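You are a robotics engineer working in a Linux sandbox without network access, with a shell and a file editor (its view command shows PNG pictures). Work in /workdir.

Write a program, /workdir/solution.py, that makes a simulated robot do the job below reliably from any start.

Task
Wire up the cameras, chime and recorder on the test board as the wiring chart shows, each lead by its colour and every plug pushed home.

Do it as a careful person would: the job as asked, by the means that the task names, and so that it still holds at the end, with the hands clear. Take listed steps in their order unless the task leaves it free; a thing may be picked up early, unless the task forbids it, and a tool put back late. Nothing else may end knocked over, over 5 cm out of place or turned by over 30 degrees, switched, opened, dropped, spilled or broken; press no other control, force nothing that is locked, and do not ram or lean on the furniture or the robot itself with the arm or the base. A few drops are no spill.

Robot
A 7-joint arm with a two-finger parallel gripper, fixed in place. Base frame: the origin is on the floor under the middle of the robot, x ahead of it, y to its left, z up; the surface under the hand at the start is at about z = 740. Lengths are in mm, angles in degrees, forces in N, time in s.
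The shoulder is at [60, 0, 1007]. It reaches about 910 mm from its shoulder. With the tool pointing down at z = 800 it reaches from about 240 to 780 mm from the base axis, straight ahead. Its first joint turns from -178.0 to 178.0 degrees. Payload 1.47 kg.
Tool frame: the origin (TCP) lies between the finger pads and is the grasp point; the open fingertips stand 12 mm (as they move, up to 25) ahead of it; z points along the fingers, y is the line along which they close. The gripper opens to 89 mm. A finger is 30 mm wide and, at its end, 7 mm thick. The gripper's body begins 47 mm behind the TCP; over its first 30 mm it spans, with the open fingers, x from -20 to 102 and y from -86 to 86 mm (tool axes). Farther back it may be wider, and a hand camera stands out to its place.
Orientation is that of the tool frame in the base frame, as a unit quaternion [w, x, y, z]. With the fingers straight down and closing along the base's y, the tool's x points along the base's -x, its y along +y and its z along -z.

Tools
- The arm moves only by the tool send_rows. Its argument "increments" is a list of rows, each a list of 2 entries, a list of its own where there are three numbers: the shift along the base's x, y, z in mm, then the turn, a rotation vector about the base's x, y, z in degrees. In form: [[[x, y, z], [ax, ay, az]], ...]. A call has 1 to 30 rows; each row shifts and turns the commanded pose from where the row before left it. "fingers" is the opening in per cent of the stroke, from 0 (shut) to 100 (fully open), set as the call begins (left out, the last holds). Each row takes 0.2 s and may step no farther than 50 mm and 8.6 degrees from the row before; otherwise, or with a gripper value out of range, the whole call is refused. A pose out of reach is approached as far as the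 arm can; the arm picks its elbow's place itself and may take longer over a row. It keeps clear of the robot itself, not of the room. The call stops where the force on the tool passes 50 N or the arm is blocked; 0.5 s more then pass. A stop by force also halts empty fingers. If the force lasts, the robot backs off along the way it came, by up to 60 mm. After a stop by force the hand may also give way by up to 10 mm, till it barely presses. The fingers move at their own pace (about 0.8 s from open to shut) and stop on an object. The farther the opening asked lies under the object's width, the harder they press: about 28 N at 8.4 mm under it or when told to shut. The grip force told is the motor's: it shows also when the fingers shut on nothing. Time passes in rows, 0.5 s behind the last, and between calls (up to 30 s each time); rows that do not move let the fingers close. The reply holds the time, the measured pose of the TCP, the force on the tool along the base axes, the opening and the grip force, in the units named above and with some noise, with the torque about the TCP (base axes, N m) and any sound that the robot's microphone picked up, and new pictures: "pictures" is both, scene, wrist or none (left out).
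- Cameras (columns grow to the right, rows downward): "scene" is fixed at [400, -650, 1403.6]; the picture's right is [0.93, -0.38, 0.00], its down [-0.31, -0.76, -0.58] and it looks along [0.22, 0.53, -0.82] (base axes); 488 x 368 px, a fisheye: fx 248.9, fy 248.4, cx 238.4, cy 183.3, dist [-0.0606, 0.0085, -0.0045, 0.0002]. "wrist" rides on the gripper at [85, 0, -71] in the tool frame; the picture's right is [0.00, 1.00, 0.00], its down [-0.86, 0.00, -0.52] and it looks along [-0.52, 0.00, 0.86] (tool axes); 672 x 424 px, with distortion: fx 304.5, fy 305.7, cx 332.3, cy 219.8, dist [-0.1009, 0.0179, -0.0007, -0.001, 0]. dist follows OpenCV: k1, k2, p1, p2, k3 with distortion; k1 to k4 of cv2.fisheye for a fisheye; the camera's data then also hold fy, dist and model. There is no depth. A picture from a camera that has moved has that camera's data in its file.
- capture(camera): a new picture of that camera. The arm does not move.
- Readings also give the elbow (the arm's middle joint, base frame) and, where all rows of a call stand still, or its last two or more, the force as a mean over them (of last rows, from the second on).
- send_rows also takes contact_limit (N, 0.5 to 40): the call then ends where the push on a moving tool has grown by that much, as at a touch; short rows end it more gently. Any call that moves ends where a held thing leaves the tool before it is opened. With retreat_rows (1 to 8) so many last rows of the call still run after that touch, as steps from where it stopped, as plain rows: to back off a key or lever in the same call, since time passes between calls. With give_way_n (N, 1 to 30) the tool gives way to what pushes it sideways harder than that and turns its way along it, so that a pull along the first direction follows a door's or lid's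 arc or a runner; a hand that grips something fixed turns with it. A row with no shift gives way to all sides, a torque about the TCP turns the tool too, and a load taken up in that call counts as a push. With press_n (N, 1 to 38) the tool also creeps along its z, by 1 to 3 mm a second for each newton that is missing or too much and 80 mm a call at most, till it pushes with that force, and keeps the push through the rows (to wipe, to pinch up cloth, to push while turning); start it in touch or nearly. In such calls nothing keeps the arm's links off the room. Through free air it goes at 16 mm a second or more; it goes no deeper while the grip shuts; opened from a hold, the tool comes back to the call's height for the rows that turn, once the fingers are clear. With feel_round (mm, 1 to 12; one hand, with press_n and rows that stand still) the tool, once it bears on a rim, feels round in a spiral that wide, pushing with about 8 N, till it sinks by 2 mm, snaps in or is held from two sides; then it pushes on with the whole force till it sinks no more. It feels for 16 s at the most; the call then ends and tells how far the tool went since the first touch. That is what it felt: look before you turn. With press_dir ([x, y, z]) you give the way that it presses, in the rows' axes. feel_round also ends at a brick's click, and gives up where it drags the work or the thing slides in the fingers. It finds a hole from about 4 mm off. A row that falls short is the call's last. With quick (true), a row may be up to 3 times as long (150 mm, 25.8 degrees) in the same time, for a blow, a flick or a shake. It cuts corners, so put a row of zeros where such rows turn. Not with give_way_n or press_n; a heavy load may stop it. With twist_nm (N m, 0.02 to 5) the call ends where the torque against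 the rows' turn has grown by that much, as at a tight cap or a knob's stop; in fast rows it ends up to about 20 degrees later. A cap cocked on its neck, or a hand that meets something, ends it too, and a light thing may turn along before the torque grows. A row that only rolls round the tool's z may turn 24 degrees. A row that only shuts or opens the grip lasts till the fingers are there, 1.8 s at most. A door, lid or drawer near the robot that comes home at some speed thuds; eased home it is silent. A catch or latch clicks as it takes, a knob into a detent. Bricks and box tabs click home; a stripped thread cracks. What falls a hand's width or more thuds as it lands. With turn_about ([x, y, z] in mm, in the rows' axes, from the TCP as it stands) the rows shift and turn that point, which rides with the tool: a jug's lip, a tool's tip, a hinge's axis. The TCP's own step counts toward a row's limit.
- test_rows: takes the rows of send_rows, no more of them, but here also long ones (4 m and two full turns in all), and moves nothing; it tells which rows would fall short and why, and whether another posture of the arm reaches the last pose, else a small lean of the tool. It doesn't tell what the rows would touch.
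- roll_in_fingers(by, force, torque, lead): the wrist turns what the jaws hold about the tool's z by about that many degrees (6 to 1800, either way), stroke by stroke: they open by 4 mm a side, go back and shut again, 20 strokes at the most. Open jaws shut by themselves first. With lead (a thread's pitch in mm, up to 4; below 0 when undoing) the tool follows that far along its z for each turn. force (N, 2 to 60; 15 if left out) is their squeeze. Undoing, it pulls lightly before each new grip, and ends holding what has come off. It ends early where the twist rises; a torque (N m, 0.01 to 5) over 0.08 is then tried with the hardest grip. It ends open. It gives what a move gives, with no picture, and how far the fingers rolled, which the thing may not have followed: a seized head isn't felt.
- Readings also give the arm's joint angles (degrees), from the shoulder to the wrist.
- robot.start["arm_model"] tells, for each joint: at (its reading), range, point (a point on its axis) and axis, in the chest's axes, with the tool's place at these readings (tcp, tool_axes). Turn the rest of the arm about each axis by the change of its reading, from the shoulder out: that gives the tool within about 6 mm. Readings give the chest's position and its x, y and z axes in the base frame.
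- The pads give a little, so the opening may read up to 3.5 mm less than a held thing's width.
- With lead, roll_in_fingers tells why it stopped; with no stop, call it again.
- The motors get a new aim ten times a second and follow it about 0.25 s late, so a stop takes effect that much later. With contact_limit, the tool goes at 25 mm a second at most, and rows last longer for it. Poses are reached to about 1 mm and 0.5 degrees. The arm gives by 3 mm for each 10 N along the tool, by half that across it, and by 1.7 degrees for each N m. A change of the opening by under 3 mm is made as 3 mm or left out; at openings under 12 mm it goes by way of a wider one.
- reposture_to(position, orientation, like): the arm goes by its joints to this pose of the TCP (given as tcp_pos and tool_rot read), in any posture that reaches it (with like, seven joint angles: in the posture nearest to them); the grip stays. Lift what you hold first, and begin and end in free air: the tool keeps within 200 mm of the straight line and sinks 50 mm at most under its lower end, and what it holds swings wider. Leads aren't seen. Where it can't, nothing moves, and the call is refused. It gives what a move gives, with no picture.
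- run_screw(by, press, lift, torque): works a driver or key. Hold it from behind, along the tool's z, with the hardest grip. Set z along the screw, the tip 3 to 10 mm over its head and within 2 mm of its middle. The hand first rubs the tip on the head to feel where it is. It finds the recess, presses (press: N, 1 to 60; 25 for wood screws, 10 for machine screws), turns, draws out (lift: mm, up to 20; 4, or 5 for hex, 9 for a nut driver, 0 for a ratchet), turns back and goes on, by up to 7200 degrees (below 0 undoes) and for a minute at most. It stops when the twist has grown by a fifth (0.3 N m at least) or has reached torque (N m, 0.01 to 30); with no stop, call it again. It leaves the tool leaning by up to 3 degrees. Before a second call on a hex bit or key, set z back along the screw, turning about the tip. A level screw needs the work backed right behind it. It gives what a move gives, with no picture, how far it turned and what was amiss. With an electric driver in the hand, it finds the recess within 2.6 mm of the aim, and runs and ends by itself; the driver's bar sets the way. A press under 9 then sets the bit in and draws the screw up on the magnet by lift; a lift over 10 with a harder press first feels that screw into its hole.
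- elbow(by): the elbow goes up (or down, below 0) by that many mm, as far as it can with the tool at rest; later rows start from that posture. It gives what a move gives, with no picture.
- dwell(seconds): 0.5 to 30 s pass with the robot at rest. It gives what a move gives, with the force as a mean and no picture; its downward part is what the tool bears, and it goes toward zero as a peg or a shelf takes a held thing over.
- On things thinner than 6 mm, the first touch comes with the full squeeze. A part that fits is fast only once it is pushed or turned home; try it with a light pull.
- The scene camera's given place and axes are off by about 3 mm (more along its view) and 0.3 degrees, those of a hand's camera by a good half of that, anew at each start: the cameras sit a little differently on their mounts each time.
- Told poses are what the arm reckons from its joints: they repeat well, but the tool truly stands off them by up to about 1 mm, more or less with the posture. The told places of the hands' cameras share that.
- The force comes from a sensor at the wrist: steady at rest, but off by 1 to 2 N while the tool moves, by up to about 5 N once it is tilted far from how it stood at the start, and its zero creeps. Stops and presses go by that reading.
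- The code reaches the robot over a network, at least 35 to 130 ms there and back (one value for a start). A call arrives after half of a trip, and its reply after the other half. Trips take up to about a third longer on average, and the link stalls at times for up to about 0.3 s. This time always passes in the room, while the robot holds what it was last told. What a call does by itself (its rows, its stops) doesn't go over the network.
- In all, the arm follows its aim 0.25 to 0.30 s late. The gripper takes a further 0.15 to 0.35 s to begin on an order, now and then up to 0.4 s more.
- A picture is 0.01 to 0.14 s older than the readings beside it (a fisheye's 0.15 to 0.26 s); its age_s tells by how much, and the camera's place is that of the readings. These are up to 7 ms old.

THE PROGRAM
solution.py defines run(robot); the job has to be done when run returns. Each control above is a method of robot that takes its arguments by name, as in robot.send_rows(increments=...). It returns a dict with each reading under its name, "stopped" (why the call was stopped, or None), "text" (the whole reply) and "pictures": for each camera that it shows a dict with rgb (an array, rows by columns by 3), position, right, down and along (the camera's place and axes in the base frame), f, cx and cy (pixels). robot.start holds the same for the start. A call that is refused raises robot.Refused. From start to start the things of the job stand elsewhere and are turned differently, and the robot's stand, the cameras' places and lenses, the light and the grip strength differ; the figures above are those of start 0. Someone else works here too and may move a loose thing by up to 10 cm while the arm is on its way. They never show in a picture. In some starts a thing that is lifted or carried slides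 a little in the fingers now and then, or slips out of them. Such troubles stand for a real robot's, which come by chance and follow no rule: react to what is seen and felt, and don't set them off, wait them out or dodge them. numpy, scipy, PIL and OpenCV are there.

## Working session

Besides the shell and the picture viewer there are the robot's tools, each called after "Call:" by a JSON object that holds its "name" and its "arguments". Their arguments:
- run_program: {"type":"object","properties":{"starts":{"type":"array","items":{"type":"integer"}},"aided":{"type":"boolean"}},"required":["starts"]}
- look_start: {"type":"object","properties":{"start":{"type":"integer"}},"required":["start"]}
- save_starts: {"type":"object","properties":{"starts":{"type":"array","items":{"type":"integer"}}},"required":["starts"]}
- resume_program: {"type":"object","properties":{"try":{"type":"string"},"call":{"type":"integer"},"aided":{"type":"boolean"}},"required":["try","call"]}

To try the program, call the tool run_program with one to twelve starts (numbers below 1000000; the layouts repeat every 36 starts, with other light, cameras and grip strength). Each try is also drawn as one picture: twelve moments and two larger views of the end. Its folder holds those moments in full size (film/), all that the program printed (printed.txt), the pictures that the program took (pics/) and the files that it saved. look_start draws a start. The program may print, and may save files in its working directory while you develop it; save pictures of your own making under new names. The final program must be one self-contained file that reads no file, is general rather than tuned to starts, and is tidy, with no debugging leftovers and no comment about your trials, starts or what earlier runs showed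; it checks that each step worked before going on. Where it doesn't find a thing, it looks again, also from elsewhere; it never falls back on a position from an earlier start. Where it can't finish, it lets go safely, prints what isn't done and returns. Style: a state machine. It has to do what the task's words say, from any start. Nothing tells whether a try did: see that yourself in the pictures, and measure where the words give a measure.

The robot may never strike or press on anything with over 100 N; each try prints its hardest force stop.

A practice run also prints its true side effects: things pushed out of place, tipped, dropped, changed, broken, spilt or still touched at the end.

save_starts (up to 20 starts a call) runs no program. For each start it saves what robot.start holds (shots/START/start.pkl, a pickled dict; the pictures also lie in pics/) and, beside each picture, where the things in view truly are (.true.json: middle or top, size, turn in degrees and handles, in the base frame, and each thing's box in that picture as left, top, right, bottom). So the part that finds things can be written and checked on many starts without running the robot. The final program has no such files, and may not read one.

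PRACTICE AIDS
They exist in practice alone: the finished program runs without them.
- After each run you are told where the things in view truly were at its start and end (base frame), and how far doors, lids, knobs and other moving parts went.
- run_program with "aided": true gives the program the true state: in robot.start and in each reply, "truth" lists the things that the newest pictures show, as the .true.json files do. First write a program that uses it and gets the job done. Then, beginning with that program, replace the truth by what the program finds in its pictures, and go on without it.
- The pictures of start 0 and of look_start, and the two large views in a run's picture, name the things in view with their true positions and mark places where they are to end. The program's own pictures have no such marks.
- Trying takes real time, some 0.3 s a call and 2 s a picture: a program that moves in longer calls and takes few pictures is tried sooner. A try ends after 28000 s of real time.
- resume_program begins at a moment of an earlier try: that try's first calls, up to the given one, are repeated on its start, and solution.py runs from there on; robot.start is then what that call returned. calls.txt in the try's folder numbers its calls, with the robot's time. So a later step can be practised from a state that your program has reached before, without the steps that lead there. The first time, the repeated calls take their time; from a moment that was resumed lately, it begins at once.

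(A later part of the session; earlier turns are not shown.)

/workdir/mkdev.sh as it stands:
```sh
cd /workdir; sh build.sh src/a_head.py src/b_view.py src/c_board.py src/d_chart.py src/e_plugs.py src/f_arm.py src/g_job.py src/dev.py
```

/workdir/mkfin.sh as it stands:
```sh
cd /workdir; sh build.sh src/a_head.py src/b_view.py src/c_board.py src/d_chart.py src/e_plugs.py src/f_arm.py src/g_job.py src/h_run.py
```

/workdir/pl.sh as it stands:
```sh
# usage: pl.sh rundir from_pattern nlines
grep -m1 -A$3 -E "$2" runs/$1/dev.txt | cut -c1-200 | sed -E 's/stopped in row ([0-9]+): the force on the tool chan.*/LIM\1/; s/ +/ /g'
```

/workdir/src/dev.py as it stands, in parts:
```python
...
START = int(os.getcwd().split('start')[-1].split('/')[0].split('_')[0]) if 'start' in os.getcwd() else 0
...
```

Call:
{"name": "run_program", "arguments": {"starts": [0,2,3,4,10,16,22,24,25,32,34,35], "aided": true}}

```text
start 0: the program ran to its end; ended at 1054 s after 396 calls; force stops 0; side effects: none; picture: runs/017_start0/film.png
truly, at the start (base frame, mm): black lead middle [208.0, 534.0, 750.0]; white lead middle [152.0, 478.0, 750.0]; red lead middle [357.0, 330.0, 750.0]; red usb plug middle [290.0, 425.0, 752.0], turned 45.0 degrees; red round plug middle [262.0, 396.0, 753.0], turned 45.0 degrees; blue lead middle [563.0, 183.0, 751.0]; blue network plug middle [494.0, 279.0, 754.0], turned 45.0 degrees; blue network plug middle [466.0, 251.0, 754.0], turned 45.0 degrees; yellow lead middle [506.0, 126.0, 751.0]; yellow network plug middle [437.0, 222.0, 754.0], turned 45.0 degrees; yellow network plug middle [409.0, 194.0, 754.0], turned 45.0 degrees; test board middle [387.0, 406.0, 799.0], turned -45.0 degrees; light switch rocker middle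 [378.0, 802.0, 1193.0], turned to 7.0 degrees (shut -7.0, open 7.0)
truly, at the end (base frame, mm): black lead middle [272.0, 534.0, 769.0]; black usb plug middle [383.0, 498.0, 786.0], turned -45.0 degrees; black small usb plug middle [212.0, 669.0, 786.0], turned -45.0 degrees; white lead middle [246.0, 478.0, 767.0]; white usb plug middle [357.0, 524.0, 786.0], turned -45.0 degrees; white small usb plug middle [286.0, 594.0, 786.0], turned -45.0 degrees; red lead middle [411.0, 359.0, 767.0]; red usb plug middle [409.0, 472.0, 786.0], turned -45.0 degrees; red round plug middle [467.0, 414.0, 786.0], turned -45.0 degrees; blue lead middle [432.0, 290.0, 764.0]; blue network plug middle [490.0, 370.0, 797.0], turned -54.0 degrees; blue network plug middle [502.0, 382.0, 786.0], turned -45.0 degrees; yellow lead middle [532.0, 206.0, 758.0]; yellow network plug middle [534.0, 351.0, 786.0], turned -45.0 degrees; yellow network plug middle [440.0, 205.0, 754.0], turned 32.0 degrees; test board middle [396.0, 415.0, 799.0], turned -45.0 degrees
truly, parts that move: light switch rocker turns from -7 (shut) to 7 (open) degrees: 7 at the start, 7 to 7 on the way, 7 at the end
wired 7 {'find_board': 2, 'hover': 26, 'grasp': 25, 'lay_down': 9, 'reseat': 0, 'resight': 10, 'recover': 7}

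start 2: the program ran to its end; ended at 503 s after 192 calls; force stops 0; side effects: none; picture: runs/017_start2/film.png
truly, at the start (base frame, mm): black lead middle [278.0, 612.0, 750.0]; black usb plug middle [214.0, 708.0, 752.0], turned 43.0 degrees; black small usb plug middle [185.0, 681.0, 752.0], turned 43.0 degrees; white lead middle [219.0, 557.0, 750.0]; white usb plug middle [155.0, 654.0, 752.0], turned 43.0 degrees; white small usb plug middle [126.0, 626.0, 752.0], turned 43.0 degrees; red lead middle [420.0, 402.0, 750.0]; red usb plug middle [356.0, 499.0, 752.0], turned 43.0 degrees; red round plug middle [327.0, 472.0, 753.0], turned 43.0 degrees; blue lead middle [620.0, 248.0, 751.0]; blue network plug middle [554.0, 347.0, 754.0], turned 43.0 degrees; blue network plug middle [525.0, 319.0, 754.0], turned 43.0 degrees; yellow lead middle [561.0, 193.0, 751.0]; yellow network plug middle [496.0, 292.0, 754.0], turned 43.0 degrees; yellow network plug middle [467.0, 264.0, 754.0], turned 43.0 degrees
truly, at the end (base frame, mm): black lead middle [342.0, 605.0, 768.0]; black usb plug middle [453.0, 569.0, 786.0], turned -45.0 degrees; black small usb plug middle [282.0, 740.0, 786.0], turned -45.0 degrees; white lead middle [317.0, 549.0, 767.0]; white usb plug middle [427.0, 595.0, 786.0], turned -45.0 degrees; white small usb plug middle [356.0, 666.0, 786.0], turned -45.0 degrees; red lead middle [485.0, 430.0, 767.0]; red usb plug middle [479.0, 543.0, 786.0], turned -45.0 degrees; red round plug middle [537.0, 486.0, 786.0], turned -45.0 degrees; blue lead middle [616.0, 306.0, 767.0]; blue network plug middle [731.0, 295.0, 786.0], turned -45.0 degrees; blue network plug middle [573.0, 452.0, 786.0], turned -42.0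 degrees; yellow lead middle [565.0, 304.0, 764.0]; yellow network plug middle [668.0, 359.0, 786.0], turned -45.0 degrees; yellow network plug middle [604.0, 422.0, 786.0], turned -45.0 degrees; test board middle [466.0, 486.0, 799.0], turned -45.0 degrees
wired 10 {'find_board': 1, 'hover': 14, 'grasp': 11, 'lay_down': 1, 'reseat': 0, 'resight': 1, 'recover': 0}

start 3: the program ran to its end; ended at 557 s after 208 calls; force stops 1, the hardest at 50 N; side effects: none; picture: runs/017_start3/film.png
truly, at the start (base frame, mm): black lead middle [316.0, 507.0, 750.0]; white lead middle [260.0, 451.0, 750.0]; white usb plug middle [193.0, 546.0, 752.0], turned 45.0 degrees; red lead middle [464.0, 301.0, 750.0]; red usb plug middle [398.0, 397.0, 752.0], turned 45.0 degrees; red round plug middle [369.0, 369.0, 753.0], turned 45.0 degrees; blue lead middle [668.0, 152.0, 751.0]; blue network plug middle [600.0, 249.0, 754.0], turned 45.0 degrees; blue network plug middle [572.0, 221.0, 754.0], turned 45.0 degrees; yellow lead middle [611.0, 96.0, 751.0]; yellow network plug middle [543.0, 193.0, 754.0], turned 45.0 degrees; yellow network plug middle [515.0, 165.0, 754.0], turned 45.0 degrees
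truly, at the end (base frame, mm): black lead middle [377.0, 500.0, 768.0]; black usb plug middle [488.0, 464.0, 786.0], turned -45.0 degrees; black small usb plug middle [316.0, 635.0, 786.0], turned -45.0 degrees; white lead middle [351.0, 444.0, 767.0]; white usb plug middle [462.0, 490.0, 786.0], turned -45.0 degrees; white small usb plug middle [391.0, 561.0, 786.0], turned -45.0 degrees; red lead middle [519.0, 325.0, 767.0]; red usb plug middle [514.0, 438.0, 786.0], turned -45.0 degrees; red round plug middle [571.0, 381.0, 786.0], turned -45.0 degrees; blue lead middle [634.0, 190.0, 764.0]; blue network plug middle [766.0, 190.0, 786.0], turned -45.0 degrees; blue network plug middle [607.0, 347.0, 786.0], turned -43.0 degrees; yellow lead middle [594.0, 214.0, 765.0]; yellow network plug middle [638.0, 317.0, 786.0], turned -45.0 degrees; yellow network plug middle [702.0, 254.0, 786.0], turned -45.0 degrees; test board middle [501.0, 381.0, 799.0], turned -45.0 degrees
wired 10 {'find_board': 1, 'hover': 15, 'grasp': 13, 'lay_down': 3, 'reseat': 0, 'resight': 3, 'recover': 0}

start 4: the program ran to its end; ended at 557 s after 209 calls; force stops 0; side effects: none; picture: runs/017_start4/film.png
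truly, at the start (base frame, mm): black lead middle [366.0, 490.0, 750.0]; black usb plug middle [299.0, 585.0, 752.0], turned 45.0 degrees; black small usb plug middle [271.0, 557.0, 752.0], turned 45.0 degrees; white lead middle [309.0, 434.0, 750.0]; white usb plug middle [243.0, 529.0, 752.0], turned 45.0 degrees; white small usb plug middle [214.0, 500.0, 752.0], turned 45.0 degrees; red lead middle [514.0, 285.0, 750.0]; red usb plug middle [447.0, 380.0, 752.0], turned 45.0 degrees; red round plug middle [419.0, 352.0, 753.0], turned 45.0 degrees; blue lead middle [719.0, 137.0, 751.0]; blue network plug middle [650.0, 233.0, 754.0], turned 45.0 degrees; blue network plug middle [622.0, 205.0, 754.0], turned 45.0 degrees; yellow lead middle [662.0, 80.0, 751.0]; yellow network plug middle [594.0, 177.0, 754.0], turned 45.0 degrees; yellow network plug middle [565.0, 149.0, 754.0], turned 45.0 degrees; test board middle [545.0, 360.0, 799.0], turned -45.0 degrees
truly, at the end (base frame, mm): black lead middle [446.0, 502.0, 768.0]; black usb plug middle [557.0, 466.0, 786.0], turned -45.0 degrees; black small usb plug middle [385.0, 637.0, 786.0], turned -45.0 degrees; white lead middle [420.0, 446.0, 767.0]; white usb plug middle [530.0, 492.0, 786.0], turned -45.0 degrees; white small usb plug middle [459.0, 563.0, 786.0], turned -45.0 degrees; red lead middle [588.0, 327.0, 767.0]; red usb plug middle [583.0, 440.0, 786.0], turned -45.0 degrees; red round plug middle [640.0, 382.0, 786.0], turned -45.0 degrees; blue lead middle [709.0, 191.0, 765.0]; blue network plug middle [834.0, 192.0, 786.0], turned -45.0 degrees; blue network plug middle [676.0, 350.0, 786.0], turned -43.0 degrees; yellow lead middle [667.0, 201.0, 766.0]; yellow network plug middle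 [771.0, 256.0, 786.0], turned -45.0 degrees; yellow network plug middle [707.0, 319.0, 786.0], turned -45.0 degrees; test board middle [570.0, 383.0, 799.0], turned -45.0 degrees
truly, parts that move: light switch rocker turns from -7 (shut) to 7 (open) degrees: 7 at the start, 7 to 7 on the way, 7 at the end
wired 10 {'find_board': 1, 'hover': 14, 'grasp': 12, 'lay_down': 2, 'reseat': 0, 'resight': 2, 'recover': 0}

start 10: the program ran to its end; ended at 518 s after 186 calls; force stops 0; side effects: none; picture: runs/017_start10/film.png
truly, at the start (base frame, mm): black lead middle [288.0, 510.0, 750.0]; black usb plug middle [222.0, 606.0, 752.0], turned 44.0 degrees; black small usb plug middle [194.0, 578.0, 752.0], turned 44.0 degrees; white lead middle [231.0, 454.0, 750.0]; white usb plug middle [165.0, 550.0, 752.0], turned 44.0 degrees; red lead middle [434.0, 302.0, 750.0]; red usb plug middle [368.0, 399.0, 752.0], turned 44.0 degrees; red round plug middle [339.0, 371.0, 753.0], turned 44.0 degrees; blue lead middle [636.0, 152.0, 751.0]; blue network plug middle [569.0, 249.0, 754.0], turned 44.0 degrees; blue network plug middle [540.0, 221.0, 754.0], turned 44.0 degrees; yellow lead middle [579.0, 96.0, 751.0]; yellow network plug middle [512.0, 194.0, 754.0], turned 44.0 degrees; yellow network plug middle [483.0, 166.0, 754.0], turned 44.0 degrees
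truly, at the end (base frame, mm): black lead middle [363.0, 513.0, 768.0]; black usb plug middle [474.0, 477.0, 786.0], turned -45.0 degrees; black small usb plug middle [303.0, 648.0, 786.0], turned -45.0 degrees; white lead middle [337.0, 458.0, 767.0]; white usb plug middle [448.0, 504.0, 786.0], turned -45.0 degrees; white small usb plug middle [377.0, 574.0, 786.0], turned -45.0 degrees; red lead middle [505.0, 339.0, 767.0]; red usb plug middle [500.0, 451.0, 786.0], turned -45.0 degrees; red round plug middle [558.0, 394.0, 786.0], turned -45.0 degrees; blue lead middle [629.0, 205.0, 764.0]; blue network plug middle [752.0, 204.0, 786.0], turned -45.0 degrees; blue network plug middle [594.0, 361.0, 786.0], turned -43.0 degrees; yellow lead middle [585.0, 212.0, 766.0]; yellow network plug middle [688.0, 267.0, 786.0], turned -45.0 degrees; yellow network plug middle [625.0, 331.0, 786.0], turned -45.0 degrees; test board middle [487.0, 394.0, 799.0], turned -45.0 degrees
truly, parts that move: light switch rocker turns from -7 (shut) to 7 (open) degrees: 7 at the start, 7 to 7 on the way, 7 at the end
wired 10 {'find_board': 1, 'hover': 13, 'grasp': 11, 'lay_down': 1, 'reseat': 0, 'resight': 1, 'recover': 0}

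start 16: the program ran to its end; ended at 682 s after 248 calls; force stops 0; side effects: none; picture: runs/017_start16/film.png
truly, at the start (base frame, mm): black lead middle [262.0, 618.0, 750.0]; white lead middle [203.0, 563.0, 750.0]; red lead middle [404.0, 408.0, 750.0]; red usb plug middle [340.0, 506.0, 752.0], turned 43.0 degrees; red round plug middle [311.0, 478.0, 753.0], turned 43.0 degrees; blue lead middle [603.0, 254.0, 751.0]; blue network plug middle [538.0, 353.0, 754.0], turned 43.0 degrees; blue network plug middle [509.0, 325.0, 754.0], turned 43.0 degrees; yellow lead middle [545.0, 199.0, 751.0]; yellow network plug middle [480.0, 298.0, 754.0], turned 43.0 degrees; yellow network plug middle [451.0, 271.0, 754.0], turned 43.0 degrees; test board middle [436.0, 483.0, 799.0], turned -47.0 degrees
truly, at the end (base frame, mm): black lead middle [337.0, 618.0, 768.0]; black usb plug middle [443.0, 579.0, 786.0], turned -45.0 degrees; black small usb plug middle [272.0, 750.0, 786.0], turned -45.0 degrees; white lead middle [307.0, 559.0, 767.0]; white usb plug middle [417.0, 605.0, 786.0], turned -45.0 degrees; white small usb plug middle [346.0, 676.0, 786.0], turned -45.0 degrees; red lead middle [474.0, 441.0, 767.0]; red usb plug middle [469.0, 553.0, 786.0], turned -45.0 degrees; red round plug middle [527.0, 496.0, 786.0], turned -45.0 degrees; blue lead middle [600.0, 307.0, 766.0]; blue network plug middle [721.0, 305.0, 786.0], turned -45.0 degrees; blue network plug middle [563.0, 463.0, 786.0], turned -43.0 degrees; yellow lead middle [559.0, 310.0, 767.0]; yellow network plug middle [658.0, 369.0, 786.0], turned -45.0 degrees; yellow network plug middle [594.0, 433.0, 786.0], turned -45.0 degrees; test board middle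 [456.0, 496.0, 799.0], turned -45.0 degrees
truly, parts that move: light switch rocker turns from -7 (shut) to 7 (open) degrees: 7 at the start, 7 to 7 on the way, 7 at the end
wired 10 {'find_board': 2, 'hover': 14, 'grasp': 12, 'lay_down': 2, 'reseat': 0, 'resight': 2, 'recover': 1}

start 22: the program ran to its end; ended at 800 s after 297 calls; force stops 1, the hardest at 50 N; side effects: none; picture: runs/017_start22/film.png
truly, at the start (base frame, mm): black lead middle [300.0, 587.0, 750.0]; black usb plug middle [235.0, 683.0, 752.0], turned 44.0 degrees; black small usb plug middle [206.0, 655.0, 752.0], turned 44.0 degrees; white lead middle [243.0, 531.0, 750.0]; white usb plug middle [177.0, 627.0, 752.0], turned 44.0 degrees; white small usb plug middle [149.0, 599.0, 752.0], turned 44.0 degrees; red lead middle [446.0, 380.0, 750.0]; red usb plug middle [381.0, 476.0, 752.0], turned 44.0 degrees; red round plug middle [352.0, 448.0, 753.0], turned 44.0 degrees; blue lead middle [649.0, 229.0, 751.0]; blue network plug middle [582.0, 327.0, 754.0], turned 44.0 degrees; blue network plug middle [553.0, 299.0, 754.0], turned 44.0 degrees; yellow lead middle [591.0, 173.0, 751.0]; yellow network plug middle [524.0, 271.0, 754.0], turned 44.0 degrees; yellow network plug middle [496.0, 243.0, 754.0], turned 44.0 degrees
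truly, at the end (base frame, mm): black lead middle [368.0, 583.0, 768.0]; black usb plug middle [476.0, 546.0, 786.0], turned -45.0 degrees; black small usb plug middle [305.0, 717.0, 786.0], turned -45.0 degrees; white lead middle [340.0, 526.0, 767.0]; white usb plug middle [450.0, 572.0, 786.0], turned -45.0 degrees; white small usb plug middle [379.0, 642.0, 786.0], turned -45.0 degrees; red lead middle [508.0, 408.0, 767.0]; red usb plug middle [503.0, 520.0, 786.0], turned -44.0 degrees; red round plug middle [560.0, 463.0, 786.0], turned -45.0 degrees; blue lead middle [637.0, 269.0, 766.0]; blue network plug middle [754.0, 272.0, 786.0], turned -45.0 degrees; blue network plug middle [595.0, 429.0, 786.0], turned -43.0 degrees; yellow lead middle [561.0, 263.0, 760.0]; yellow network plug middle [580.0, 245.0, 754.0], turned 14.0 degrees; yellow network plug middle [627.0, 399.0, 786.0], turned -45.0 degrees; test board middle [489.0, 463.0, 799.0], turned -45.0 degrees
wired 9 {'find_board': 1, 'hover': 24, 'grasp': 19, 'lay_down': 6, 'reseat': 0, 'resight': 8, 'recover': 1}

start 24: the program ran to its end; ended at 533 s after 195 calls; force stops 0; side effects: none; picture: runs/017_start24/film.png
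truly, at the start (base frame, mm): black lead middle [246.0, 436.0, 750.0]; black usb plug middle [180.0, 532.0, 752.0], turned 44.0 degrees; white lead middle [189.0, 380.0, 750.0]; white usb plug middle [123.0, 476.0, 752.0], turned 44.0 degrees; red lead middle [392.0, 229.0, 750.0]; red usb plug middle [326.0, 325.0, 752.0], turned 44.0 degrees; blue lead middle [594.0, 78.0, 751.0]; blue network plug middle [527.0, 176.0, 754.0], turned 44.0 degrees; blue network plug middle [499.0, 148.0, 754.0], turned 44.0 degrees; yellow lead middle [537.0, 23.0, 751.0]; yellow network plug middle [470.0, 120.0, 754.0], turned 44.0 degrees; yellow network plug middle [441.0, 92.0, 754.0], turned 44.0 degrees
truly, at the end (base frame, mm): black lead middle [306.0, 427.0, 768.0]; black usb plug middle [418.0, 392.0, 786.0], turned -45.0 degrees; black small usb plug middle [247.0, 563.0, 786.0], turned -45.0 degrees; white lead middle [282.0, 372.0, 767.0]; white usb plug middle [392.0, 418.0, 786.0], turned -45.0 degrees; white small usb plug middle [321.0, 488.0, 786.0], turned -45.0 degrees; red lead middle [450.0, 253.0, 767.0]; red usb plug middle [445.0, 365.0, 786.0], turned -45.0 degrees; red round plug middle [502.0, 308.0, 786.0], turned -45.0 degrees; blue lead middle [570.0, 120.0, 764.0]; blue network plug middle [696.0, 118.0, 786.0], turned -45.0 degrees; blue network plug middle [538.0, 275.0, 786.0], turned -43.0 degrees; yellow lead middle [530.0, 126.0, 765.0]; yellow network plug middle [633.0, 182.0, 786.0], turned -45.0 degrees; yellow network plug middle [569.0, 245.0, 786.0], turned -45.0 degrees; test board middle [431.0, 309.0, 799.0], turned -45.0 degrees
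truly, parts that move: light switch rocker turns from -7 (shut) to 7 (open) degrees: 7 at the start, 7 to 7 on the way, 7 at the end
wired 10 {'find_board': 1, 'hover': 14, 'grasp': 12, 'lay_down': 2, 'reseat': 0, 'resight': 2, 'recover': 0}

start 25: the program ran to its end; ended at 503 s after 184 calls; force stops 0; side effects: none; picture: runs/017_start25/film.png
truly, at the start (base frame, mm): black lead middle [223.0, 523.0, 750.0]; black usb plug middle [154.0, 617.0, 752.0], turned 46.0 degrees; black small usb plug middle [127.0, 588.0, 752.0], turned 46.0 degrees; white lead middle [167.0, 466.0, 750.0]; white usb plug middle [99.0, 560.0, 752.0], turned 46.0 degrees; white small usb plug middle [71.0, 531.0, 752.0], turned 46.0 degrees; red lead middle [374.0, 320.0, 750.0]; red usb plug middle [306.0, 414.0, 752.0], turned 46.0 degrees; red round plug middle [278.0, 386.0, 753.0], turned 46.0 degrees; blue lead middle [581.0, 175.0, 751.0]; blue network plug middle [511.0, 271.0, 754.0], turned 46.0 degrees; blue network plug middle [483.0, 242.0, 754.0], turned 46.0 degrees; yellow lead middle [525.0, 118.0, 751.0]; yellow network plug middle [456.0, 214.0, 754.0], turned 46.0 degrees; yellow network plug middle [428.0, 185.0, 754.0], turned 46.0 degrees; test board middle [404.0, 396.0, 799.0], turned -44.0 degrees
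truly, at the end (base frame, mm): black lead middle [286.0, 523.0, 768.0]; black usb plug middle [394.0, 486.0, 786.0], turned -45.0 degrees; black small usb plug middle [223.0, 657.0, 786.0], turned -45.0 degrees; white lead middle [258.0, 467.0, 767.0]; white usb plug middle [368.0, 512.0, 786.0], turned -45.0 degrees; white small usb plug middle [298.0, 583.0, 786.0], turned -45.0 degrees; red lead middle [427.0, 348.0, 767.0]; red usb plug middle [421.0, 460.0, 786.0], turned -45.0 degrees; red round plug middle [478.0, 403.0, 786.0], turned -45.0 degrees; blue lead middle [555.0, 221.0, 766.0]; blue network plug middle [673.0, 212.0, 786.0], turned -45.0 degrees; blue network plug middle [514.0, 369.0, 786.0], turned -42.0 degrees; yellow lead middle [506.0, 221.0, 764.0]; yellow network plug middle [609.0, 276.0, 786.0], turned -45.0 degrees; yellow network plug middle [545.0, 340.0, 786.0], turned -45.0 degrees; test board middle [408.0, 403.0, 799.0], turned -45.0 degrees
wired 10 {'find_board': 1, 'hover': 14, 'grasp': 11, 'lay_down': 1, 'reseat': 0, 'resight': 1, 'recover': 0}

start 32: the program ran to its end; ended at 628 s after 222 calls; force stops 0; side effects: none; picture: runs/017_start32/film.png
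truly, at the start (base frame, mm): black lead middle [197.0, 625.0, 750.0]; white lead middle [139.0, 570.0, 750.0]; red lead middle [341.0, 417.0, 750.0]; red usb plug middle [276.0, 513.0, 752.0], turned 44.0 degrees; red round plug middle [247.0, 486.0, 753.0], turned 44.0 degrees; blue lead middle [542.0, 265.0, 751.0]; blue network plug middle [476.0, 363.0, 754.0], turned 44.0 degrees; blue network plug middle [447.0, 335.0, 754.0], turned 44.0 degrees; yellow lead middle [485.0, 210.0, 751.0]; yellow network plug middle [418.0, 308.0, 754.0], turned 44.0 degrees; yellow network plug middle [389.0, 280.0, 754.0], turned 44.0 degrees; test board middle [373.0, 492.0, 799.0], turned -46.0 degrees
truly, at the end (base frame, mm): black lead middle [258.0, 616.0, 768.0]; black usb plug middle [370.0, 581.0, 786.0], turned -45.0 degrees; black small usb plug middle [199.0, 752.0, 786.0], turned -45.0 degrees; white lead middle [234.0, 561.0, 767.0]; white usb plug middle [344.0, 607.0, 786.0], turned -45.0 degrees; white small usb plug middle [274.0, 678.0, 786.0], turned -45.0 degrees; red lead middle [402.0, 442.0, 767.0]; red usb plug middle [397.0, 555.0, 786.0], turned -45.0 degrees; red round plug middle [454.0, 498.0, 786.0], turned -45.0 degrees; blue lead middle [509.0, 312.0, 765.0]; blue network plug middle [649.0, 307.0, 786.0], turned -45.0 degrees; blue network plug middle [490.0, 465.0, 786.0], turned -43.0 degrees; yellow lead middle [478.0, 326.0, 766.0]; yellow network plug middle [521.0, 435.0, 786.0], turned -45.0 degrees; yellow network plug middle [585.0, 371.0, 786.0], turned -45.0 degrees; test board middle [384.0, 498.0, 799.0], turned -45.0 degrees
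wired 10 {'find_board': 2, 'hover': 14, 'grasp': 11, 'lay_down': 0, 'reseat': 0, 'resight': 1, 'recover': 1}

start 34: the program ran to its end; ended at 527 s after 196 calls; force stops 0; side effects: none; picture: runs/017_start34/film.png
truly, at the start (base frame, mm): black lead middle [344.0, 548.0, 750.0]; white lead middle [286.0, 493.0, 750.0]; red lead middle [486.0, 338.0, 750.0]; red usb plug middle [422.0, 435.0, 752.0], turned 43.0 degrees; red round plug middle [393.0, 408.0, 753.0], turned 43.0 degrees; blue lead middle [686.0, 184.0, 751.0]; blue network plug middle [621.0, 283.0, 754.0], turned 43.0 degrees; blue network plug middle [592.0, 255.0, 754.0], turned 43.0 degrees; yellow lead middle [628.0, 129.0, 751.0]; yellow network plug middle [563.0, 228.0, 754.0], turned 43.0 degrees; yellow network plug middle [533.0, 200.0, 754.0], turned 43.0 degrees
truly, at the end (base frame, mm): black lead middle [410.0, 539.0, 768.0]; black usb plug middle [520.0, 502.0, 786.0], turned -45.0 degrees; black small usb plug middle [349.0, 673.0, 786.0], turned -45.0 degrees; white lead middle [384.0, 482.0, 767.0]; white usb plug middle [494.0, 528.0, 786.0], turned -45.0 degrees; white small usb plug middle [423.0, 599.0, 786.0], turned -45.0 degrees; red lead middle [552.0, 364.0, 767.0]; red usb plug middle [546.0, 476.0, 786.0], turned -45.0 degrees; red round plug middle [604.0, 419.0, 786.0], turned -45.0 degrees; blue lead middle [671.0, 228.0, 765.0]; blue network plug middle [798.0, 228.0, 786.0], turned -45.0 degrees; blue network plug middle [639.0, 386.0, 786.0], turned -42.0 degrees; yellow lead middle [632.0, 236.0, 767.0]; yellow network plug middle [734.0, 292.0, 786.0], turned -45.0 degrees; yellow network plug middle [671.0, 356.0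, 786.0], turned -45.0 degrees; test board middle [533.0, 419.0, 799.0], turned -45.0 degrees
truly, parts that move: light switch rocker turns from -7 (shut) to 7 (open) degrees: 7 at the start, 7 to 7 on the way, 7 at the end
wired 10 {'find_board': 1, 'hover': 14, 'grasp': 12, 'lay_down': 2, 'reseat': 0, 'resight': 2, 'recover': 0}

start 35: the program ran to its end; ended at 495 s after 185 calls; force stops 0; side effects: none; picture: runs/017_start35/film.png
truly, at the start (base frame, mm): black lead middle [148.0, 505.0, 750.0]; black usb plug middle [80.0, 599.0, 752.0], turned 46.0 degrees; black small usb plug middle [52.0, 571.0, 752.0], turned 46.0 degrees; white lead middle [92.0, 448.0, 750.0]; white usb plug middle [24.0, 542.0, 752.0], turned 46.0 degrees; white small usb plug middle [-4.0, 513.0, 752.0], turned 46.0 degrees; red lead middle [299.0, 302.0, 750.0]; red usb plug middle [231.0, 396.0, 752.0], turned 46.0 degrees; red round plug middle [203.0, 368.0, 753.0], turned 46.0 degrees; blue lead middle [506.0, 157.0, 751.0]; blue network plug middle [436.0, 253.0, 754.0], turned 46.0 degrees; blue network plug middle [408.0, 224.0, 754.0], turned 46.0 degrees; yellow lead middle [450.0, 100.0, 751.0]; yellow network plug middle [380.0, 196.0, 754.0], turned 46.0 degrees; yellow network plug middle [352.0, 167.0, 754.0], turned 46.0 degrees; test board middle [329.0, 378.0, 799.0], turned -44.0 degrees
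truly, at the end (base frame, mm): black lead middle [220.0, 514.0, 768.0]; black usb plug middle [331.0, 479.0, 786.0], turned -45.0 degrees; black small usb plug middle [160.0, 650.0, 786.0], turned -45.0 degrees; white lead middle [195.0, 459.0, 767.0]; white usb plug middle [305.0, 505.0, 786.0], turned -45.0 degrees; white small usb plug middle [234.0, 575.0, 786.0], turned -45.0 degrees; red lead middle [363.0, 340.0, 767.0]; red usb plug middle [358.0, 452.0, 786.0], turned -45.0 degrees; red round plug middle [415.0, 395.0, 786.0], turned -45.0 degrees; blue lead middle [495.0, 217.0, 767.0]; blue network plug middle [609.0, 205.0, 786.0], turned -45.0 degrees; blue network plug middle [451.0, 362.0, 786.0], turned -43.0 degrees; yellow lead middle [442.0, 215.0, 764.0]; yellow network plug middle [546.0, 269.0, 786.0], turned -45.0 degrees; yellow network plug middle [482.0, 332.0, 786.0], turned -45.0 degrees; test board middle [345.0, 395.0, 799.0], turned -45.0 degrees
wired 10 {'find_board': 1, 'hover': 13, 'grasp': 11, 'lay_down': 1, 'reseat': 0, 'resight': 1, 'recover': 0}
```

```bash
cd /workdir
for d in runs/017_start*; do echo "#### $d"; grep -E "^==" $d/dev.txt | grep -E "lay_down ->|recover ->|reseat ->|-> RESIGHT|-> RECOVER|-> LAY_DOWN" | grep -v "lay_down ->" | awk '{print $2,$4,$5,$6}' | tr '\n' '|'; echo; grep -E "^Stopped" $d/dev.txt | cut -c1-120; done
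```

```text
#### runs/017_start0
insert LAY_DOWN blue s9|recover LAY_DOWN blue s9|recover LAY_DOWN blue s9|recover LAY_DOWN blue s9|recover LAY_DOWN blue s9|recover LAY_DOWN blue s9|recover LAY_DOWN blue s6|recover LAY_DOWN blue s6|check RESIGHT blue s6|grasp LAY_DOWN yellow s7|
Stopped in INSERT: stopped in row 14: the force on the tool changed by as much as was asked; the commanded pose now lies
Stopped in INSERT: stopped in row 14: the force on the tool changed by as much as was asked; the commanded pose now lies
Stopped in INSERT: stopped in row 14: the force on the tool changed by as much as was asked; the commanded pose now lies
Stopped in INSERT: stopped in row 14: the force on the tool changed by as much as was asked; the commanded pose now lies
Stopped in INSERT: stopped in row 14: the force on the tool changed by as much as was asked; the commanded pose now lies
Stopped in INSERT: stopped in row 14: the force on the tool changed by as much as was asked; the commanded pose now lies
Stopped in INSERT: stopped in row 14: the force on the tool changed by as much as was asked; the commanded pose now lies
#### runs/017_start10
grasp LAY_DOWN yellow s8|
#### runs/017_start16
grasp LAY_DOWN yellow s8|recover LAY_DOWN yellow s8|
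Stopped in INSERT: stopped in row 4: the force on the tool changed by as much as was asked; the commanded pose now lies 
#### runs/017_start2
grasp LAY_DOWN yellow s8|
#### runs/017_start22
grasp LAY_DOWN yellow s8|grasp LAY_DOWN yellow s8|grasp LAY_DOWN yellow s8|insert RECOVER yellow s8|recover RESIGHT yellow s8|grasp LAY_DOWN yellow s7|grasp LAY_DOWN yellow s7|check RESIGHT white s8|grasp LAY_DOWN yellow s8|
#### runs/017_start24
grasp LAY_DOWN yellow s8|grasp LAY_DOWN yellow s8|
#### runs/017_start25
grasp LAY_DOWN yellow s8|
#### runs/017_start3
grasp LAY_DOWN yellow s8|grasp LAY_DOWN yellow s8|grasp LAY_DOWN yellow s7|
#### runs/017_start32
grasp LAY_DOWN yellow s8|recover RESIGHT yellow s8|
Stopped in LAY_DOWN: stopped in row 1: the held thing left the tool; the commanded pose is now the measured one
#### runs/017_start34
grasp LAY_DOWN yellow s8|grasp LAY_DOWN yellow s8|
#### runs/017_start35
grasp LAY_DOWN yellow s8|
#### runs/017_start4
grasp LAY_DOWN yellow s8|grasp LAY_DOWN yellow s8|
```

```bash
cd /workdir && ls runs/017_start2 runs/017_start2/film | head -40; grep -E "^==" runs/017_start2/dev.txt | cut -c1-150
```

```text
runs/017_start2:
calls.txt
dev.txt
film
film.png
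log.pkl
pics
printed.txt
solution.py

runs/017_start2/film:
00_0s.png
01_30s.png
02_54s.png
03_77s.png
04_105s.png
05_133s.png
06_168s.png
07_210s.png
08_276s.png
09_325s.png
10_407s.png
11_503s.png
== find_board -> BRACE None sNone gap=None plug=None tilt=None cpu3.4
== brace -> SURVEY None sNone gap=None plug=None tilt=None cpu1.2
== survey -> READ_CHART None sNone gap=None plug=None tilt=None cpu0.5
== read_chart -> SEARCH None sNone gap=None plug=None tilt=None cpu0.0
== search -> SEARCH None sNone gap=None plug=None tilt=None cpu27.6
== search -> HOVER black sNone gap=None plug=('USB', [-331.4, -77.6], np.float64(179.7), np.float64(0.94)) tilt=None cpu0.0
== hover -> GRASP black s3 gap=None plug=('USB', [-331.2, -76.9], np.float64(180.0), np.float64(0.95)) tilt=None cpu1.2
== grasp -> INSERT black s3 gap=None plug=('USB', [-331.2, -76.9], np.float64(180.0), np.float64(0.95)) tilt=3 cpu0.0
== insert -> CHECK black s3 gap=None plug=('USB', [-331.2, -76.9], np.float64(180.0), np.float64(0.95)) tilt=3 cpu0.0
== check -> SEARCH black s3 gap=-1.1 plug=('USB', [-331.2, -76.9], np.float64(180.0), np.float64(0.95)) tilt=3 cpu0.4
== search -> HOVER black s3 gap=-1.1 plug=('small USB', [-332.3, -116.3], np.float64(180.1), np.float64(0.93)) tilt=3 cpu0.0
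== hover -> SEARCH black s3 gap=-1.1 plug=('small USB', [-332.3, -116.3], np.float64(180.1), np.float64(0.93)) tilt=3 cpu1.6
== search -> HOVER black s3 gap=-1.1 plug=('small USB', [-318.3, -116.0], np.float64(182.8), np.float64(0.95)) tilt=3 cpu0.0
== hover -> GRASP black s0 gap=-1.1 plug=('small USB', [-318.3, -115.5], np.float64(182.9), np.float64(0.95)) tilt=3 cpu1.4
== grasp -> INSERT black s0 gap=-1.1 plug=('small USB', [-318.3, -115.5], np.float64(182.9), np.float64(0.95)) tilt=13 cpu0.1
== insert -> CHECK black s0 gap=-1.1 plug=('small USB', [-318.3, -115.5], np.float64(182.9), np.float64(0.95)) tilt=13 cpu0.0
== check -> SEARCH black s0 gap=-0.3 plug=('small USB', [-318.3, -115.5], np.float64(182.9), np.float64(0.95)) tilt=13 cpu0.3
== search -> HOVER blue s0 gap=-0.3 plug=('network', [167.2, -77.8], np.float64(179.2), np.float64(0.94)) tilt=13 cpu0.0
== hover -> GRASP blue s9 gap=-0.3 plug=('network', [167.8, -78.6], np.float64(179.9), np.float64(0.95)) tilt=13 cpu1.3
== grasp -> INSERT blue s9 gap=-0.3 plug=('network', [167.8, -78.6], np.float64(179.9), np.float64(0.95)) tilt=12 cpu0.0
== insert -> CHECK blue s9 gap=-0.3 plug=('network', [167.8, -78.6], np.float64(179.9), np.float64(0.95)) tilt=12 cpu0.0
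== check -> SEARCH blue s9 gap=-0.2 plug=('network', [167.8, -78.6], np.float64(179.9), np.float64(0.95)) tilt=12 cpu0.3
== search -> HOVER blue s9 gap=-0.2 plug=('network', [167.8, -119.4], np.float64(181.4), np.float64(0.93)) tilt=12 cpu0.0
== hover -> SEARCH blue s9 gap=-0.2 plug=('network', [167.8, -119.4], np.float64(181.4), np.float64(0.93)) tilt=12 cpu1.1
== search -> SEARCH blue s9 gap=-0.2 plug=('network', [167.8, -119.4], np.float64(181.4), np.float64(0.93)) tilt=12 cpu24.9
== search -> HOVER blue s9 gap=-0.2 plug=('network', [229.6, -116.4], np.float64(179.2), np.float64(0.95)) tilt=12 cpu0.0
== hover -> GRASP blue s6 gap=-0.2 plug=('network', [229.8, -117.2], np.float64(179.8), np.float64(0.95)) tilt=12 cpu1.1
== grasp -> INSERT blue s6 gap=-0.2 plug=('network', [229.8, -117.2], np.float64(179.8), np.float64(0.95)) tilt=3 cpu0.0
== insert -> CHECK blue s6 gap=-0.2 plug=('network', [229.8, -117.2], np.float64(179.8), np.float64(0.95)) tilt=3 cpu0.0
== check -> SEARCH blue s6 gap=-0.2 plug=('network', [229.8, -117.2], np.float64(179.8), np.float64(0.95)) tilt=3 cpu0.4
== search -> HOVER red s6 gap=-0.2 plug=('USB', [-80.7, -117.4], np.float64(179.3), np.float64(0.96)) tilt=3 cpu0.0
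== hover -> GRASP red s4 gap=-0.2 plug=('USB', [-80.6, -116.7], np.float64(179.6), np.float64(0.96)) tilt=3 cpu1.4
== grasp -> INSERT red s4 gap=-0.2 plug=('USB', [-80.6, -116.7], np.float64(179.6), np.float64(0.96)) tilt=3 cpu0.0
== insert -> CHECK red s4 gap=-0.2 plug=('USB', [-80.6, -116.7], np.float64(179.6), np.float64(0.96)) tilt=3 cpu0.0
== check -> SEARCH red s4 gap=-0.2 plug=('USB', [-80.6, -116.7], np.float64(179.6), np.float64(0.96)) tilt=3 cpu0.4
== search -> HOVER red s4 gap=-0.2 plug=('round', [-81.2, -157.2], np.float64(180.2), np.float64(0.96)) tilt=3 cpu0.0
== hover -> GRASP red s5 gap=-0.2 plug=('round', [-81.1, -157.7], np.float64(178.7), np.float64(0.96)) tilt=3 cpu1.8
== grasp -> INSERT red s5 gap=-0.2 plug=('round', [-81.1, -157.7], np.float64(178.7), np.float64(0.96)) tilt=3 cpu0.0
== insert -> CHECK red s5 gap=-0.2 plug=('round', [-81.1, -157.7], np.float64(178.7), np.float64(0.96)) tilt=3 cpu0.0
== check -> SEARCH red s5 gap=-1.0 plug=('round', [-81.1, -157.7], np.float64(178.7), np.float64(0.96)) tilt=3 cpu0.4
== search -> HOVER white s5 gap=-1.0 plug=('USB', [-331.3, -157.9], np.float64(181.4), np.float64(0.91)) tilt=3 cpu0.0
== hover -> GRASP white s2 gap=-1.0 plug=('USB', [-331.7, -156.7], np.float64(180.1), np.float64(0.93)) tilt=3 cpu1.6
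== grasp -> INSERT white s2 gap=-1.0 plug=('USB', [-331.7, -156.7], np.float64(180.1), np.float64(0.93)) tilt=3 cpu0.0
== insert -> CHECK white s2 gap=-1.0 plug=('USB', [-331.7, -156.7], np.float64(180.1), np.float64(0.93)) tilt=3 cpu0.0
== check -> SEARCH white s2 gap=0.2 plug=('USB', [-331.7, -156.7], np.float64(180.1), np.float64(0.93)) tilt=3 cpu0.4
== search -> HOVER white s2 gap=0.2 plug=('small USB', [-333.2, -197.4], np.float64(181.2), np.float64(0.93)) tilt=3 cpu0.0
== hover -> SEARCH white s2 gap=0.2 plug=('small USB', [-333.2, -197.4], np.float64(181.2), np.float64(0.93)) tilt=3 cpu1.7
== search -> HOVER white s2 gap=0.2 plug=('small USB', [-297.6, -196.3], np.float64(166.1), np.float64(0.87)) tilt=3 cpu0.0
== hover -> GRASP white s1 gap=0.2 plug=('small USB', [-297.8, -196.5], np.float64(166.3), np.float64(0.93)) tilt=3 cpu1.7
== grasp -> INSERT white s1 gap=0.2 plug=('small USB', [-297.8, -196.5], np.float64(166.3), np.float64(0.93)) tilt=5 cpu0.0
== insert -> CHECK white s1 gap=0.2 plug=('small USB', [-297.8, -196.5], np.float64(166.3), np.float64(0.93)) tilt=5 cpu0.1
== check -> SEARCH white s1 gap=0.7 plug=('small USB', [-297.8, -196.5], np.float64(166.3), np.float64(0.93)) tilt=5 cpu0.4
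== search -> HOVER yellow s1 gap=0.7 plug=('network', [167.8, -158.8], np.float64(180.0), np.float64(0.87)) tilt=5 cpu0.0
== hover -> GRASP yellow s8 gap=0.7 plug=('network', [168.2, -158.8], np.float64(180.2), np.float64(0.87)) tilt=5 cpu1.5
== grasp -> LAY_DOWN yellow s8 gap=0.7 plug=('network', [168.2, -158.8], np.float64(180.2), np.float64(0.87)) tilt=12 cpu0.0
== lay_down -> RESIGHT yellow s8 gap=0.7 plug=('network', [168.2, -158.8], np.float64(180.2), np.float64(0.87)) tilt=12 cpu0.1
== resight -> SEARCH yellow s8 gap=0.7 plug=('network', [168.2, -158.8], np.float64(180.2), np.float64(0.87)) tilt=12 cpu0.5
== search -> HOVER yellow s8 gap=0.7 plug=('network', [224.0, -115.0], np.float64(180.2), np.float64(0.87)) tilt=12 cpu0.0
== hover -> GRASP yellow s8 gap=0.7 plug=('network', [213.2, -113.6], np.float64(175.2), np.float64(0.85)) tilt=12 cpu1.3
== grasp -> INSERT yellow s8 gap=0.7 plug=('network', [213.2, -113.6], np.float64(175.2), np.float64(0.85)) tilt=12 cpu0.0
== insert -> CHECK yellow s8 gap=0.7 plug=('network', [213.2, -113.6], np.float64(175.2), np.float64(0.85)) tilt=12 cpu0.1
== check -> SEARCH yellow s8 gap=-0.5 plug=('network', [213.2, -113.6], np.float64(175.2), np.float64(0.85)) tilt=12 cpu0.4
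== search -> HOVER yellow s8 gap=-0.5 plug=('network', [168.1, -199.7], np.float64(181.4), np.float64(0.87)) tilt=12 cpu0.0
== hover -> GRASP yellow s7 gap=-0.5 plug=('network', [167.7, -198.7], np.float64(171.6), np.float64(0.91)) tilt=12 cpu1.3
== grasp -> INSERT yellow s7 gap=-0.5 plug=('network', [167.7, -198.7], np.float64(171.6), np.float64(0.91)) tilt=3 cpu0.0
== insert -> CHECK yellow s7 gap=-0.5 plug=('network', [167.7, -198.7], np.float64(171.6), np.float64(0.91)) tilt=3 cpu0.0
== check -> SEARCH yellow s7 gap=-0.9 plug=('network', [167.7, -198.7], np.float64(171.6), np.float64(0.91)) tilt=3 cpu0.3
== search -> INSPECT yellow s7 gap=-0.9 plug=('network', [167.7, -198.7], np.float64(171.6), np.float64(0.91)) tilt=3 cpu0.0
== inspect -> FINISH yellow s7 gap=-0.9 plug=('network', [167.7, -198.7], np.float64(171.6), np.float64(0.91)) tilt=3 cpu3.2
== finish -> DONE yellow s7 gap=-0.9 plug=('network', [167.7, -198.7], np.float64(171.6), np.float64(0.91)) tilt=3 cpu0.0
```

View /workdir/runs/017_start2/film.png

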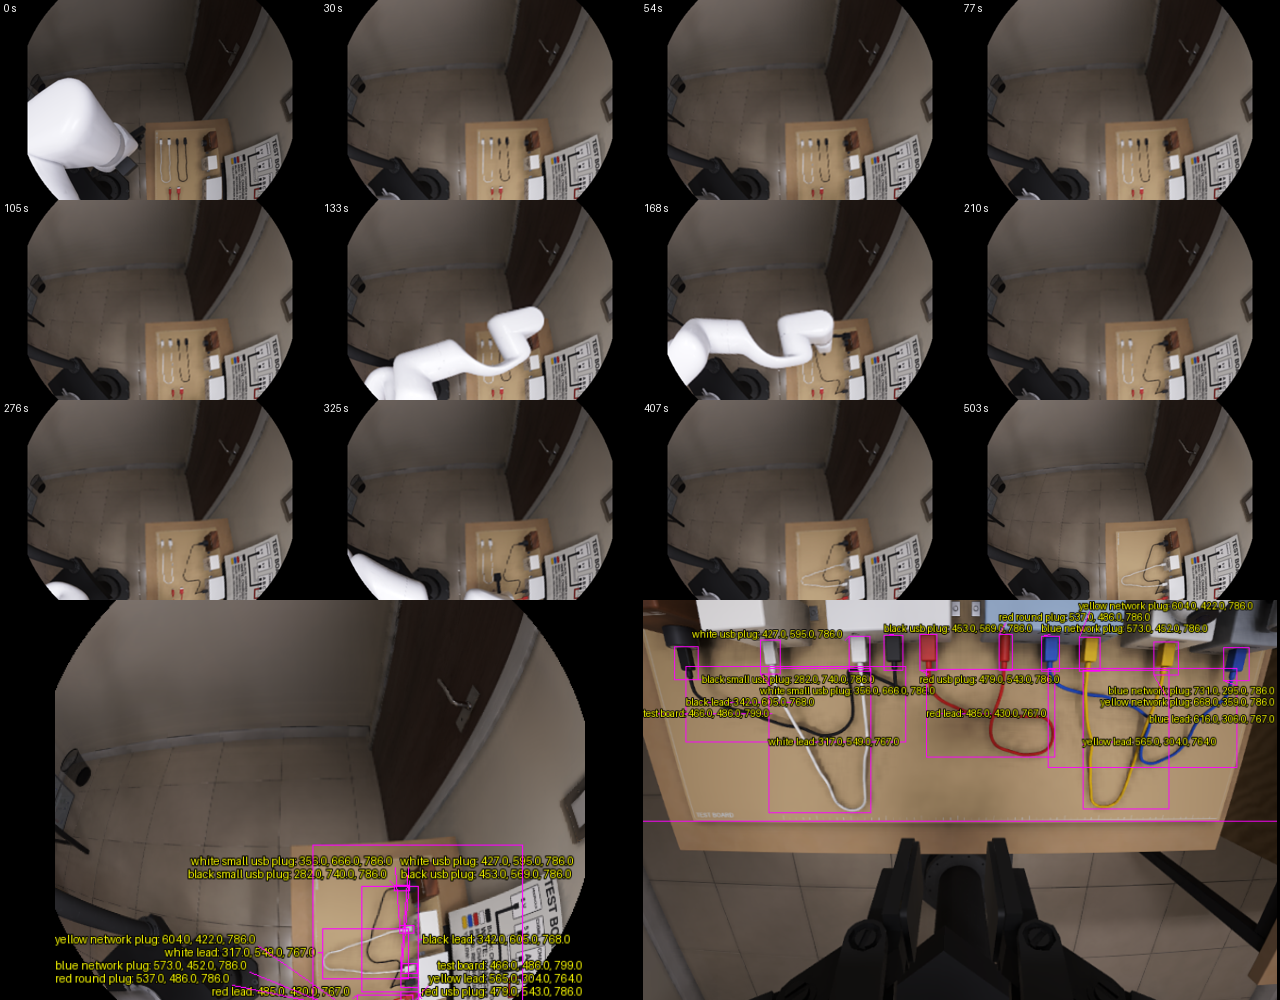

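```bash
cd /workdir && sh pl.sh 017_start0 "== search -> HOVER blue" 48 | cut -c1-170
```

```text
== search -> HOVER blue sNone gap=None plug=('network', [167.6, -76.6], np.float64(179.5), np.float64(0.94)) tilt=None cpu0.0
#38 t124 hover:765 F[231.6, -76.6, 59.1] A[179.7, 12.1, -0.2] w27.9 f[0, 0, 0] j[102, 40, 64, -138] PIC
== hover -> GRASP blue s9 gap=None plug=('network', [167.8, -77.3], np.float64(180.0), np.float64(0.95)) tilt=None cpu1.3
#40 t127 grasp:805 F[174.1, -77.5, 10.5] A[179.8, 12.0, 0.0] w27.9 f[0, 0, 0] j[108, 45, 57, -137]
#41 t129 grasp:806 F[173.5, -76.9, 3.1] A[179.9, 12.0, 0.1] w27.9 f[0, -1, 0] j[108, 45, 56, -137] row 6: LIM; the commanded pose now lies on the row's line, as far along
#42 t131 grasp:810 F[173.5, -76.8, 3.4] A[179.8, 12.0, 0.0] w14.0 f[0, 0, 1] j[108, 45, 56, -137]
#43 t132 grasp:816 F[173.4, -77.5, 48.2] A[179.9, 12.0, 0.1] w14.0 f[0, 0, 0] j[108, 41, 60, -134]
== grasp -> INSERT blue s9 gap=None plug=('network', [167.8, -77.3], np.float64(180.0), np.float64(0.95)) tilt=12 cpu0.0
#44 t135 insert:829 F[323.1, -100.5, 44.4] A[89.9, 12.2, -0.3] w14.0 f[0, -1, 0] j[114, 59, 47, -69]
#45 t139 insert:830 F[323.3, -33.2, 35.2] A[90.1, 12.0, 0.1] w14.0 f[0, 0, 0] j[99, 60, 52, -63]
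#46 t142 press:540 F[322.9, -20.8, 36.4] A[89.6, 10.8, -0.3] w14.0 f[0, -2, 0] j[95, 58, 54, -60] the tool went since the first touch: [5.1, 6.3, 1.1] row 3: it sank and 
#47 t143 insert:835 F[323.0, -41.6, 36.1] A[90.1, 12.1, -0.0] w14.0 f[0, 0, 0] j[101, 60, 52, -64]
#48 t144 insert:838 F[323.4, -32.8, 35.1] A[90.1, 11.9, 0.0] w14.0 f[0, -1, 0] j[99, 60, 52, -63]
#49 t148 press:540 F[322.9, -20.8, 36.6] A[89.8, 10.7, -0.0] w14.0 f[0, -1, 0] j[95, 58, 55, -60] the tool went since the first touch: [6.2, 6.7, 1.4] row 3: it sank and 
#50 t149 insert:835 F[322.6, -41.7, 36.6] A[89.8, 11.8, 0.1] w14.0 f[0, 0, 0] j[101, 60, 52, -64]
#51 t150 insert:838 F[323.0, -32.5, 34.9] A[90.2, 11.7, 0.1] w14.0 f[0, 0, 0] j[99, 60, 53, -63]
#52 t154 press:540 F[323.1, -21.0, 36.8] A[89.7, 10.6, -0.1] w14.0 f[0, -1, 0] j[95, 59, 55, -60] the tool went since the first touch: [6.3, 7.8, 1.7] row 3: it sank and 
#53 t155 insert:835 F[323.1, -42.4, 36.8] A[89.7, 11.8, -0.0] w14.0 f[0, 0, 0] j[101, 60, 52, -64]
#54 t156 insert:838 F[322.8, -34.1, 34.3] A[90.3, 11.6, 0.1] w14.0 f[-1, -3, 0] j[99, 60, 53, -63]
#55 t157 insert:839 F[323.1, -62.9, 34.8] A[89.9, 12.0, 0.1] w14.0 f[0, 0, 0] j[106, 61, 51, -66]
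== insert -> LAY_DOWN blue s9 gap=None plug=('network', [167.8, -77.3], np.float64(180.0), np.float64(0.95)) tilt=12 cpu0.1
#56 t161 lay_down:885 F[239.0, -122.8, 21.8] A[180.0, 11.8, 0.2] w14.0 f[0, 0, 0] j[112, 43, 58, -144]
#57 t162 lay_down:886 F[238.9, -122.7, 15.8] A[180.0, 11.8, 0.2] w14.0 f[0, 0, 0] j[112, 44, 57, -145] row 5: LIM; the commanded pose now lies on the row's line, as far a
#58 t164 let_go:642 F[238.9, -122.7, 15.8] A[180.0, 11.8, 0.2] w27.9 f[0, 0, 0] j[112, 44, 57, -145]
#59 t165 lay_down:888 F[238.5, -123.2, 70.7] A[180.0, 12.1, -0.3] w27.9 f[0, 0, 0] j[111, 38, 62, -141]
== lay_down -> RESIGHT blue s9 gap=None plug=('network', [167.8, -77.3], np.float64(180.0), np.float64(0.95)) tilt=12 cpu0.1
#60 t167 resight:711 F[383.4, -120.5, 70.1] A[179.9, 12.2, -0.0] w27.9 f[0, 0, 0] j[88, 41, 74, -152] PIC
#61 t172 resight:711 F[262.7, -119.9, 70.2] A[0.2, 12.5, 0.1] w27.9 f[0, 0, 0] j[117, 58, 60, 33] PIC
== resight -> FIND_BOARD blue s9 gap=None plug=('network', [167.8, -77.3], np.float64(180.0), np.float64(0.95)) tilt=12 cpu0.1
#62 t177 find_board:660 F[3.8, -164.9, 380.5] A[91.2, 36.4, -0.2] w0.0 f[-1, -1, 0] j[134, 27, 52, -15] PIC
#63 t179 look_over:648 F[-0.1, -92.4, 349.8] A[90.0, 31.5, 0.2] w0.0 f[0, -2, 0] j[124, 21, 47, -8] PIC
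== find_board -> BRACE blue s9 gap=None plug=('network', [167.8, -77.3], np.float64(180.0), np.float64(0.95)) tilt=12 cpu2.4
#64 t182 brace:674 F[-30.1, -44.0, 70.2] A[90.0, 11.8, 0.1] w0.0 f[0, 0, 0] j[119, -33, 36, 33]
#65 t184 brace:679 F[-30.4, -34.6, 17.8] A[90.0, 11.8, 0.1] w0.0 f[0, 0, 0] j[117, -42, 31, 39]
#66 t186 brace:680 F[-30.5, -12.5, 17.2] A[90.3, 11.2, 0.1] w0.0 f[-1, -2, 0] j[111, -41, 35, 37] row 9: LIM; the commanded pose now lies on the row's line, as far along 
#67 t189 press:540 F[-30.4, -12.4, 17.5] A[89.8, 10.5, -0.3] w0.0 f[3, -30, 12] j[110, -41, 36, 37]
#68 t190 brace:683 F[-29.6, -45.7, 71.9] A[90.2, 13.5, 0.2] w0.0 f[0, 0, 0] j[121, -34, 33, 34]
#69 t192 brace:674 F[233.0, -44.9, 70.1] A[89.8, 11.9, 0.2] w0.0 f[0, 0, 0] j[114, -27, 36, -1]
#70 t193 brace:679 F[233.2, -34.0, 18.3] A[89.7, 11.9, 0.1] w0.0 f[0, 0, 0] j[112, -33, 31, 3]
#71 t196 brace:680 F[232.9, -13.2, 18.2] A[90.1, 11.6, 0.1] w0.0 f[-1, -2, 1] j[107, -33, 34, 3] row 9: LIM; the commanded pose now lies on the row's line, as far along a
#72 t198 press:540 F[232.9, -13.1, 18.4] A[90.0, 10.3, 0.1] w0.0 f[-3, -31, 13] j[105, -32, 36, 3]
#73 t199 brace:683 F[232.3, -46.1, 72.7] A[90.0, 13.6, -0.1] w0.0 f[0, -1, 0] j[116, -26, 33, -2]
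#74 t203 brace:674 F[-202.0, -44.4, 70.1] A[90.0, 12.3, -0.1] w0.0 f[0, 0, 0] j[104, -40, 44, 53]
#75 t204 brace:679 F[-203.4, -34.6, 19.4] A[90.0, 12.1, -0.1] w0.0 f[0, 0, 0] j[102, -44, 40, 56]
#76 t207 brace:680 F[-203.8, -14.8, 17.5] A[90.2, 11.8, -0.3] w0.0 f[-1, -2, 0] j[97, -43, 42, 53] row 9: LIM; the commanded pose now lies on the row's line, as far along
#77 t209 press:540 F[-203.7, -14.7, 17.8] A[90.3, 10.7, -0.7] w0.0 f[7, -29, 9] j[95, -42, 44, 52]
#78 t211 brace:683 F[-204.0, -46.7, 74.2] A[89.6, 13.4, 0.7] w0.0 f[0, 0, 0] j[106, -39, 42, 54]
#79 t214 look_over:648 F[-0.2, -92.9, 349.6] A[90.2, 30.7, -0.0] w0.0 f[0, -1, 0] j[124, 13, 47, -2] PIC
== brace -> SURVEY blue s9 gap=None plug=('network', [167.8, -77.3], np.float64(180.0), np.float64(0.95)) tilt=12 cpu1.2
```

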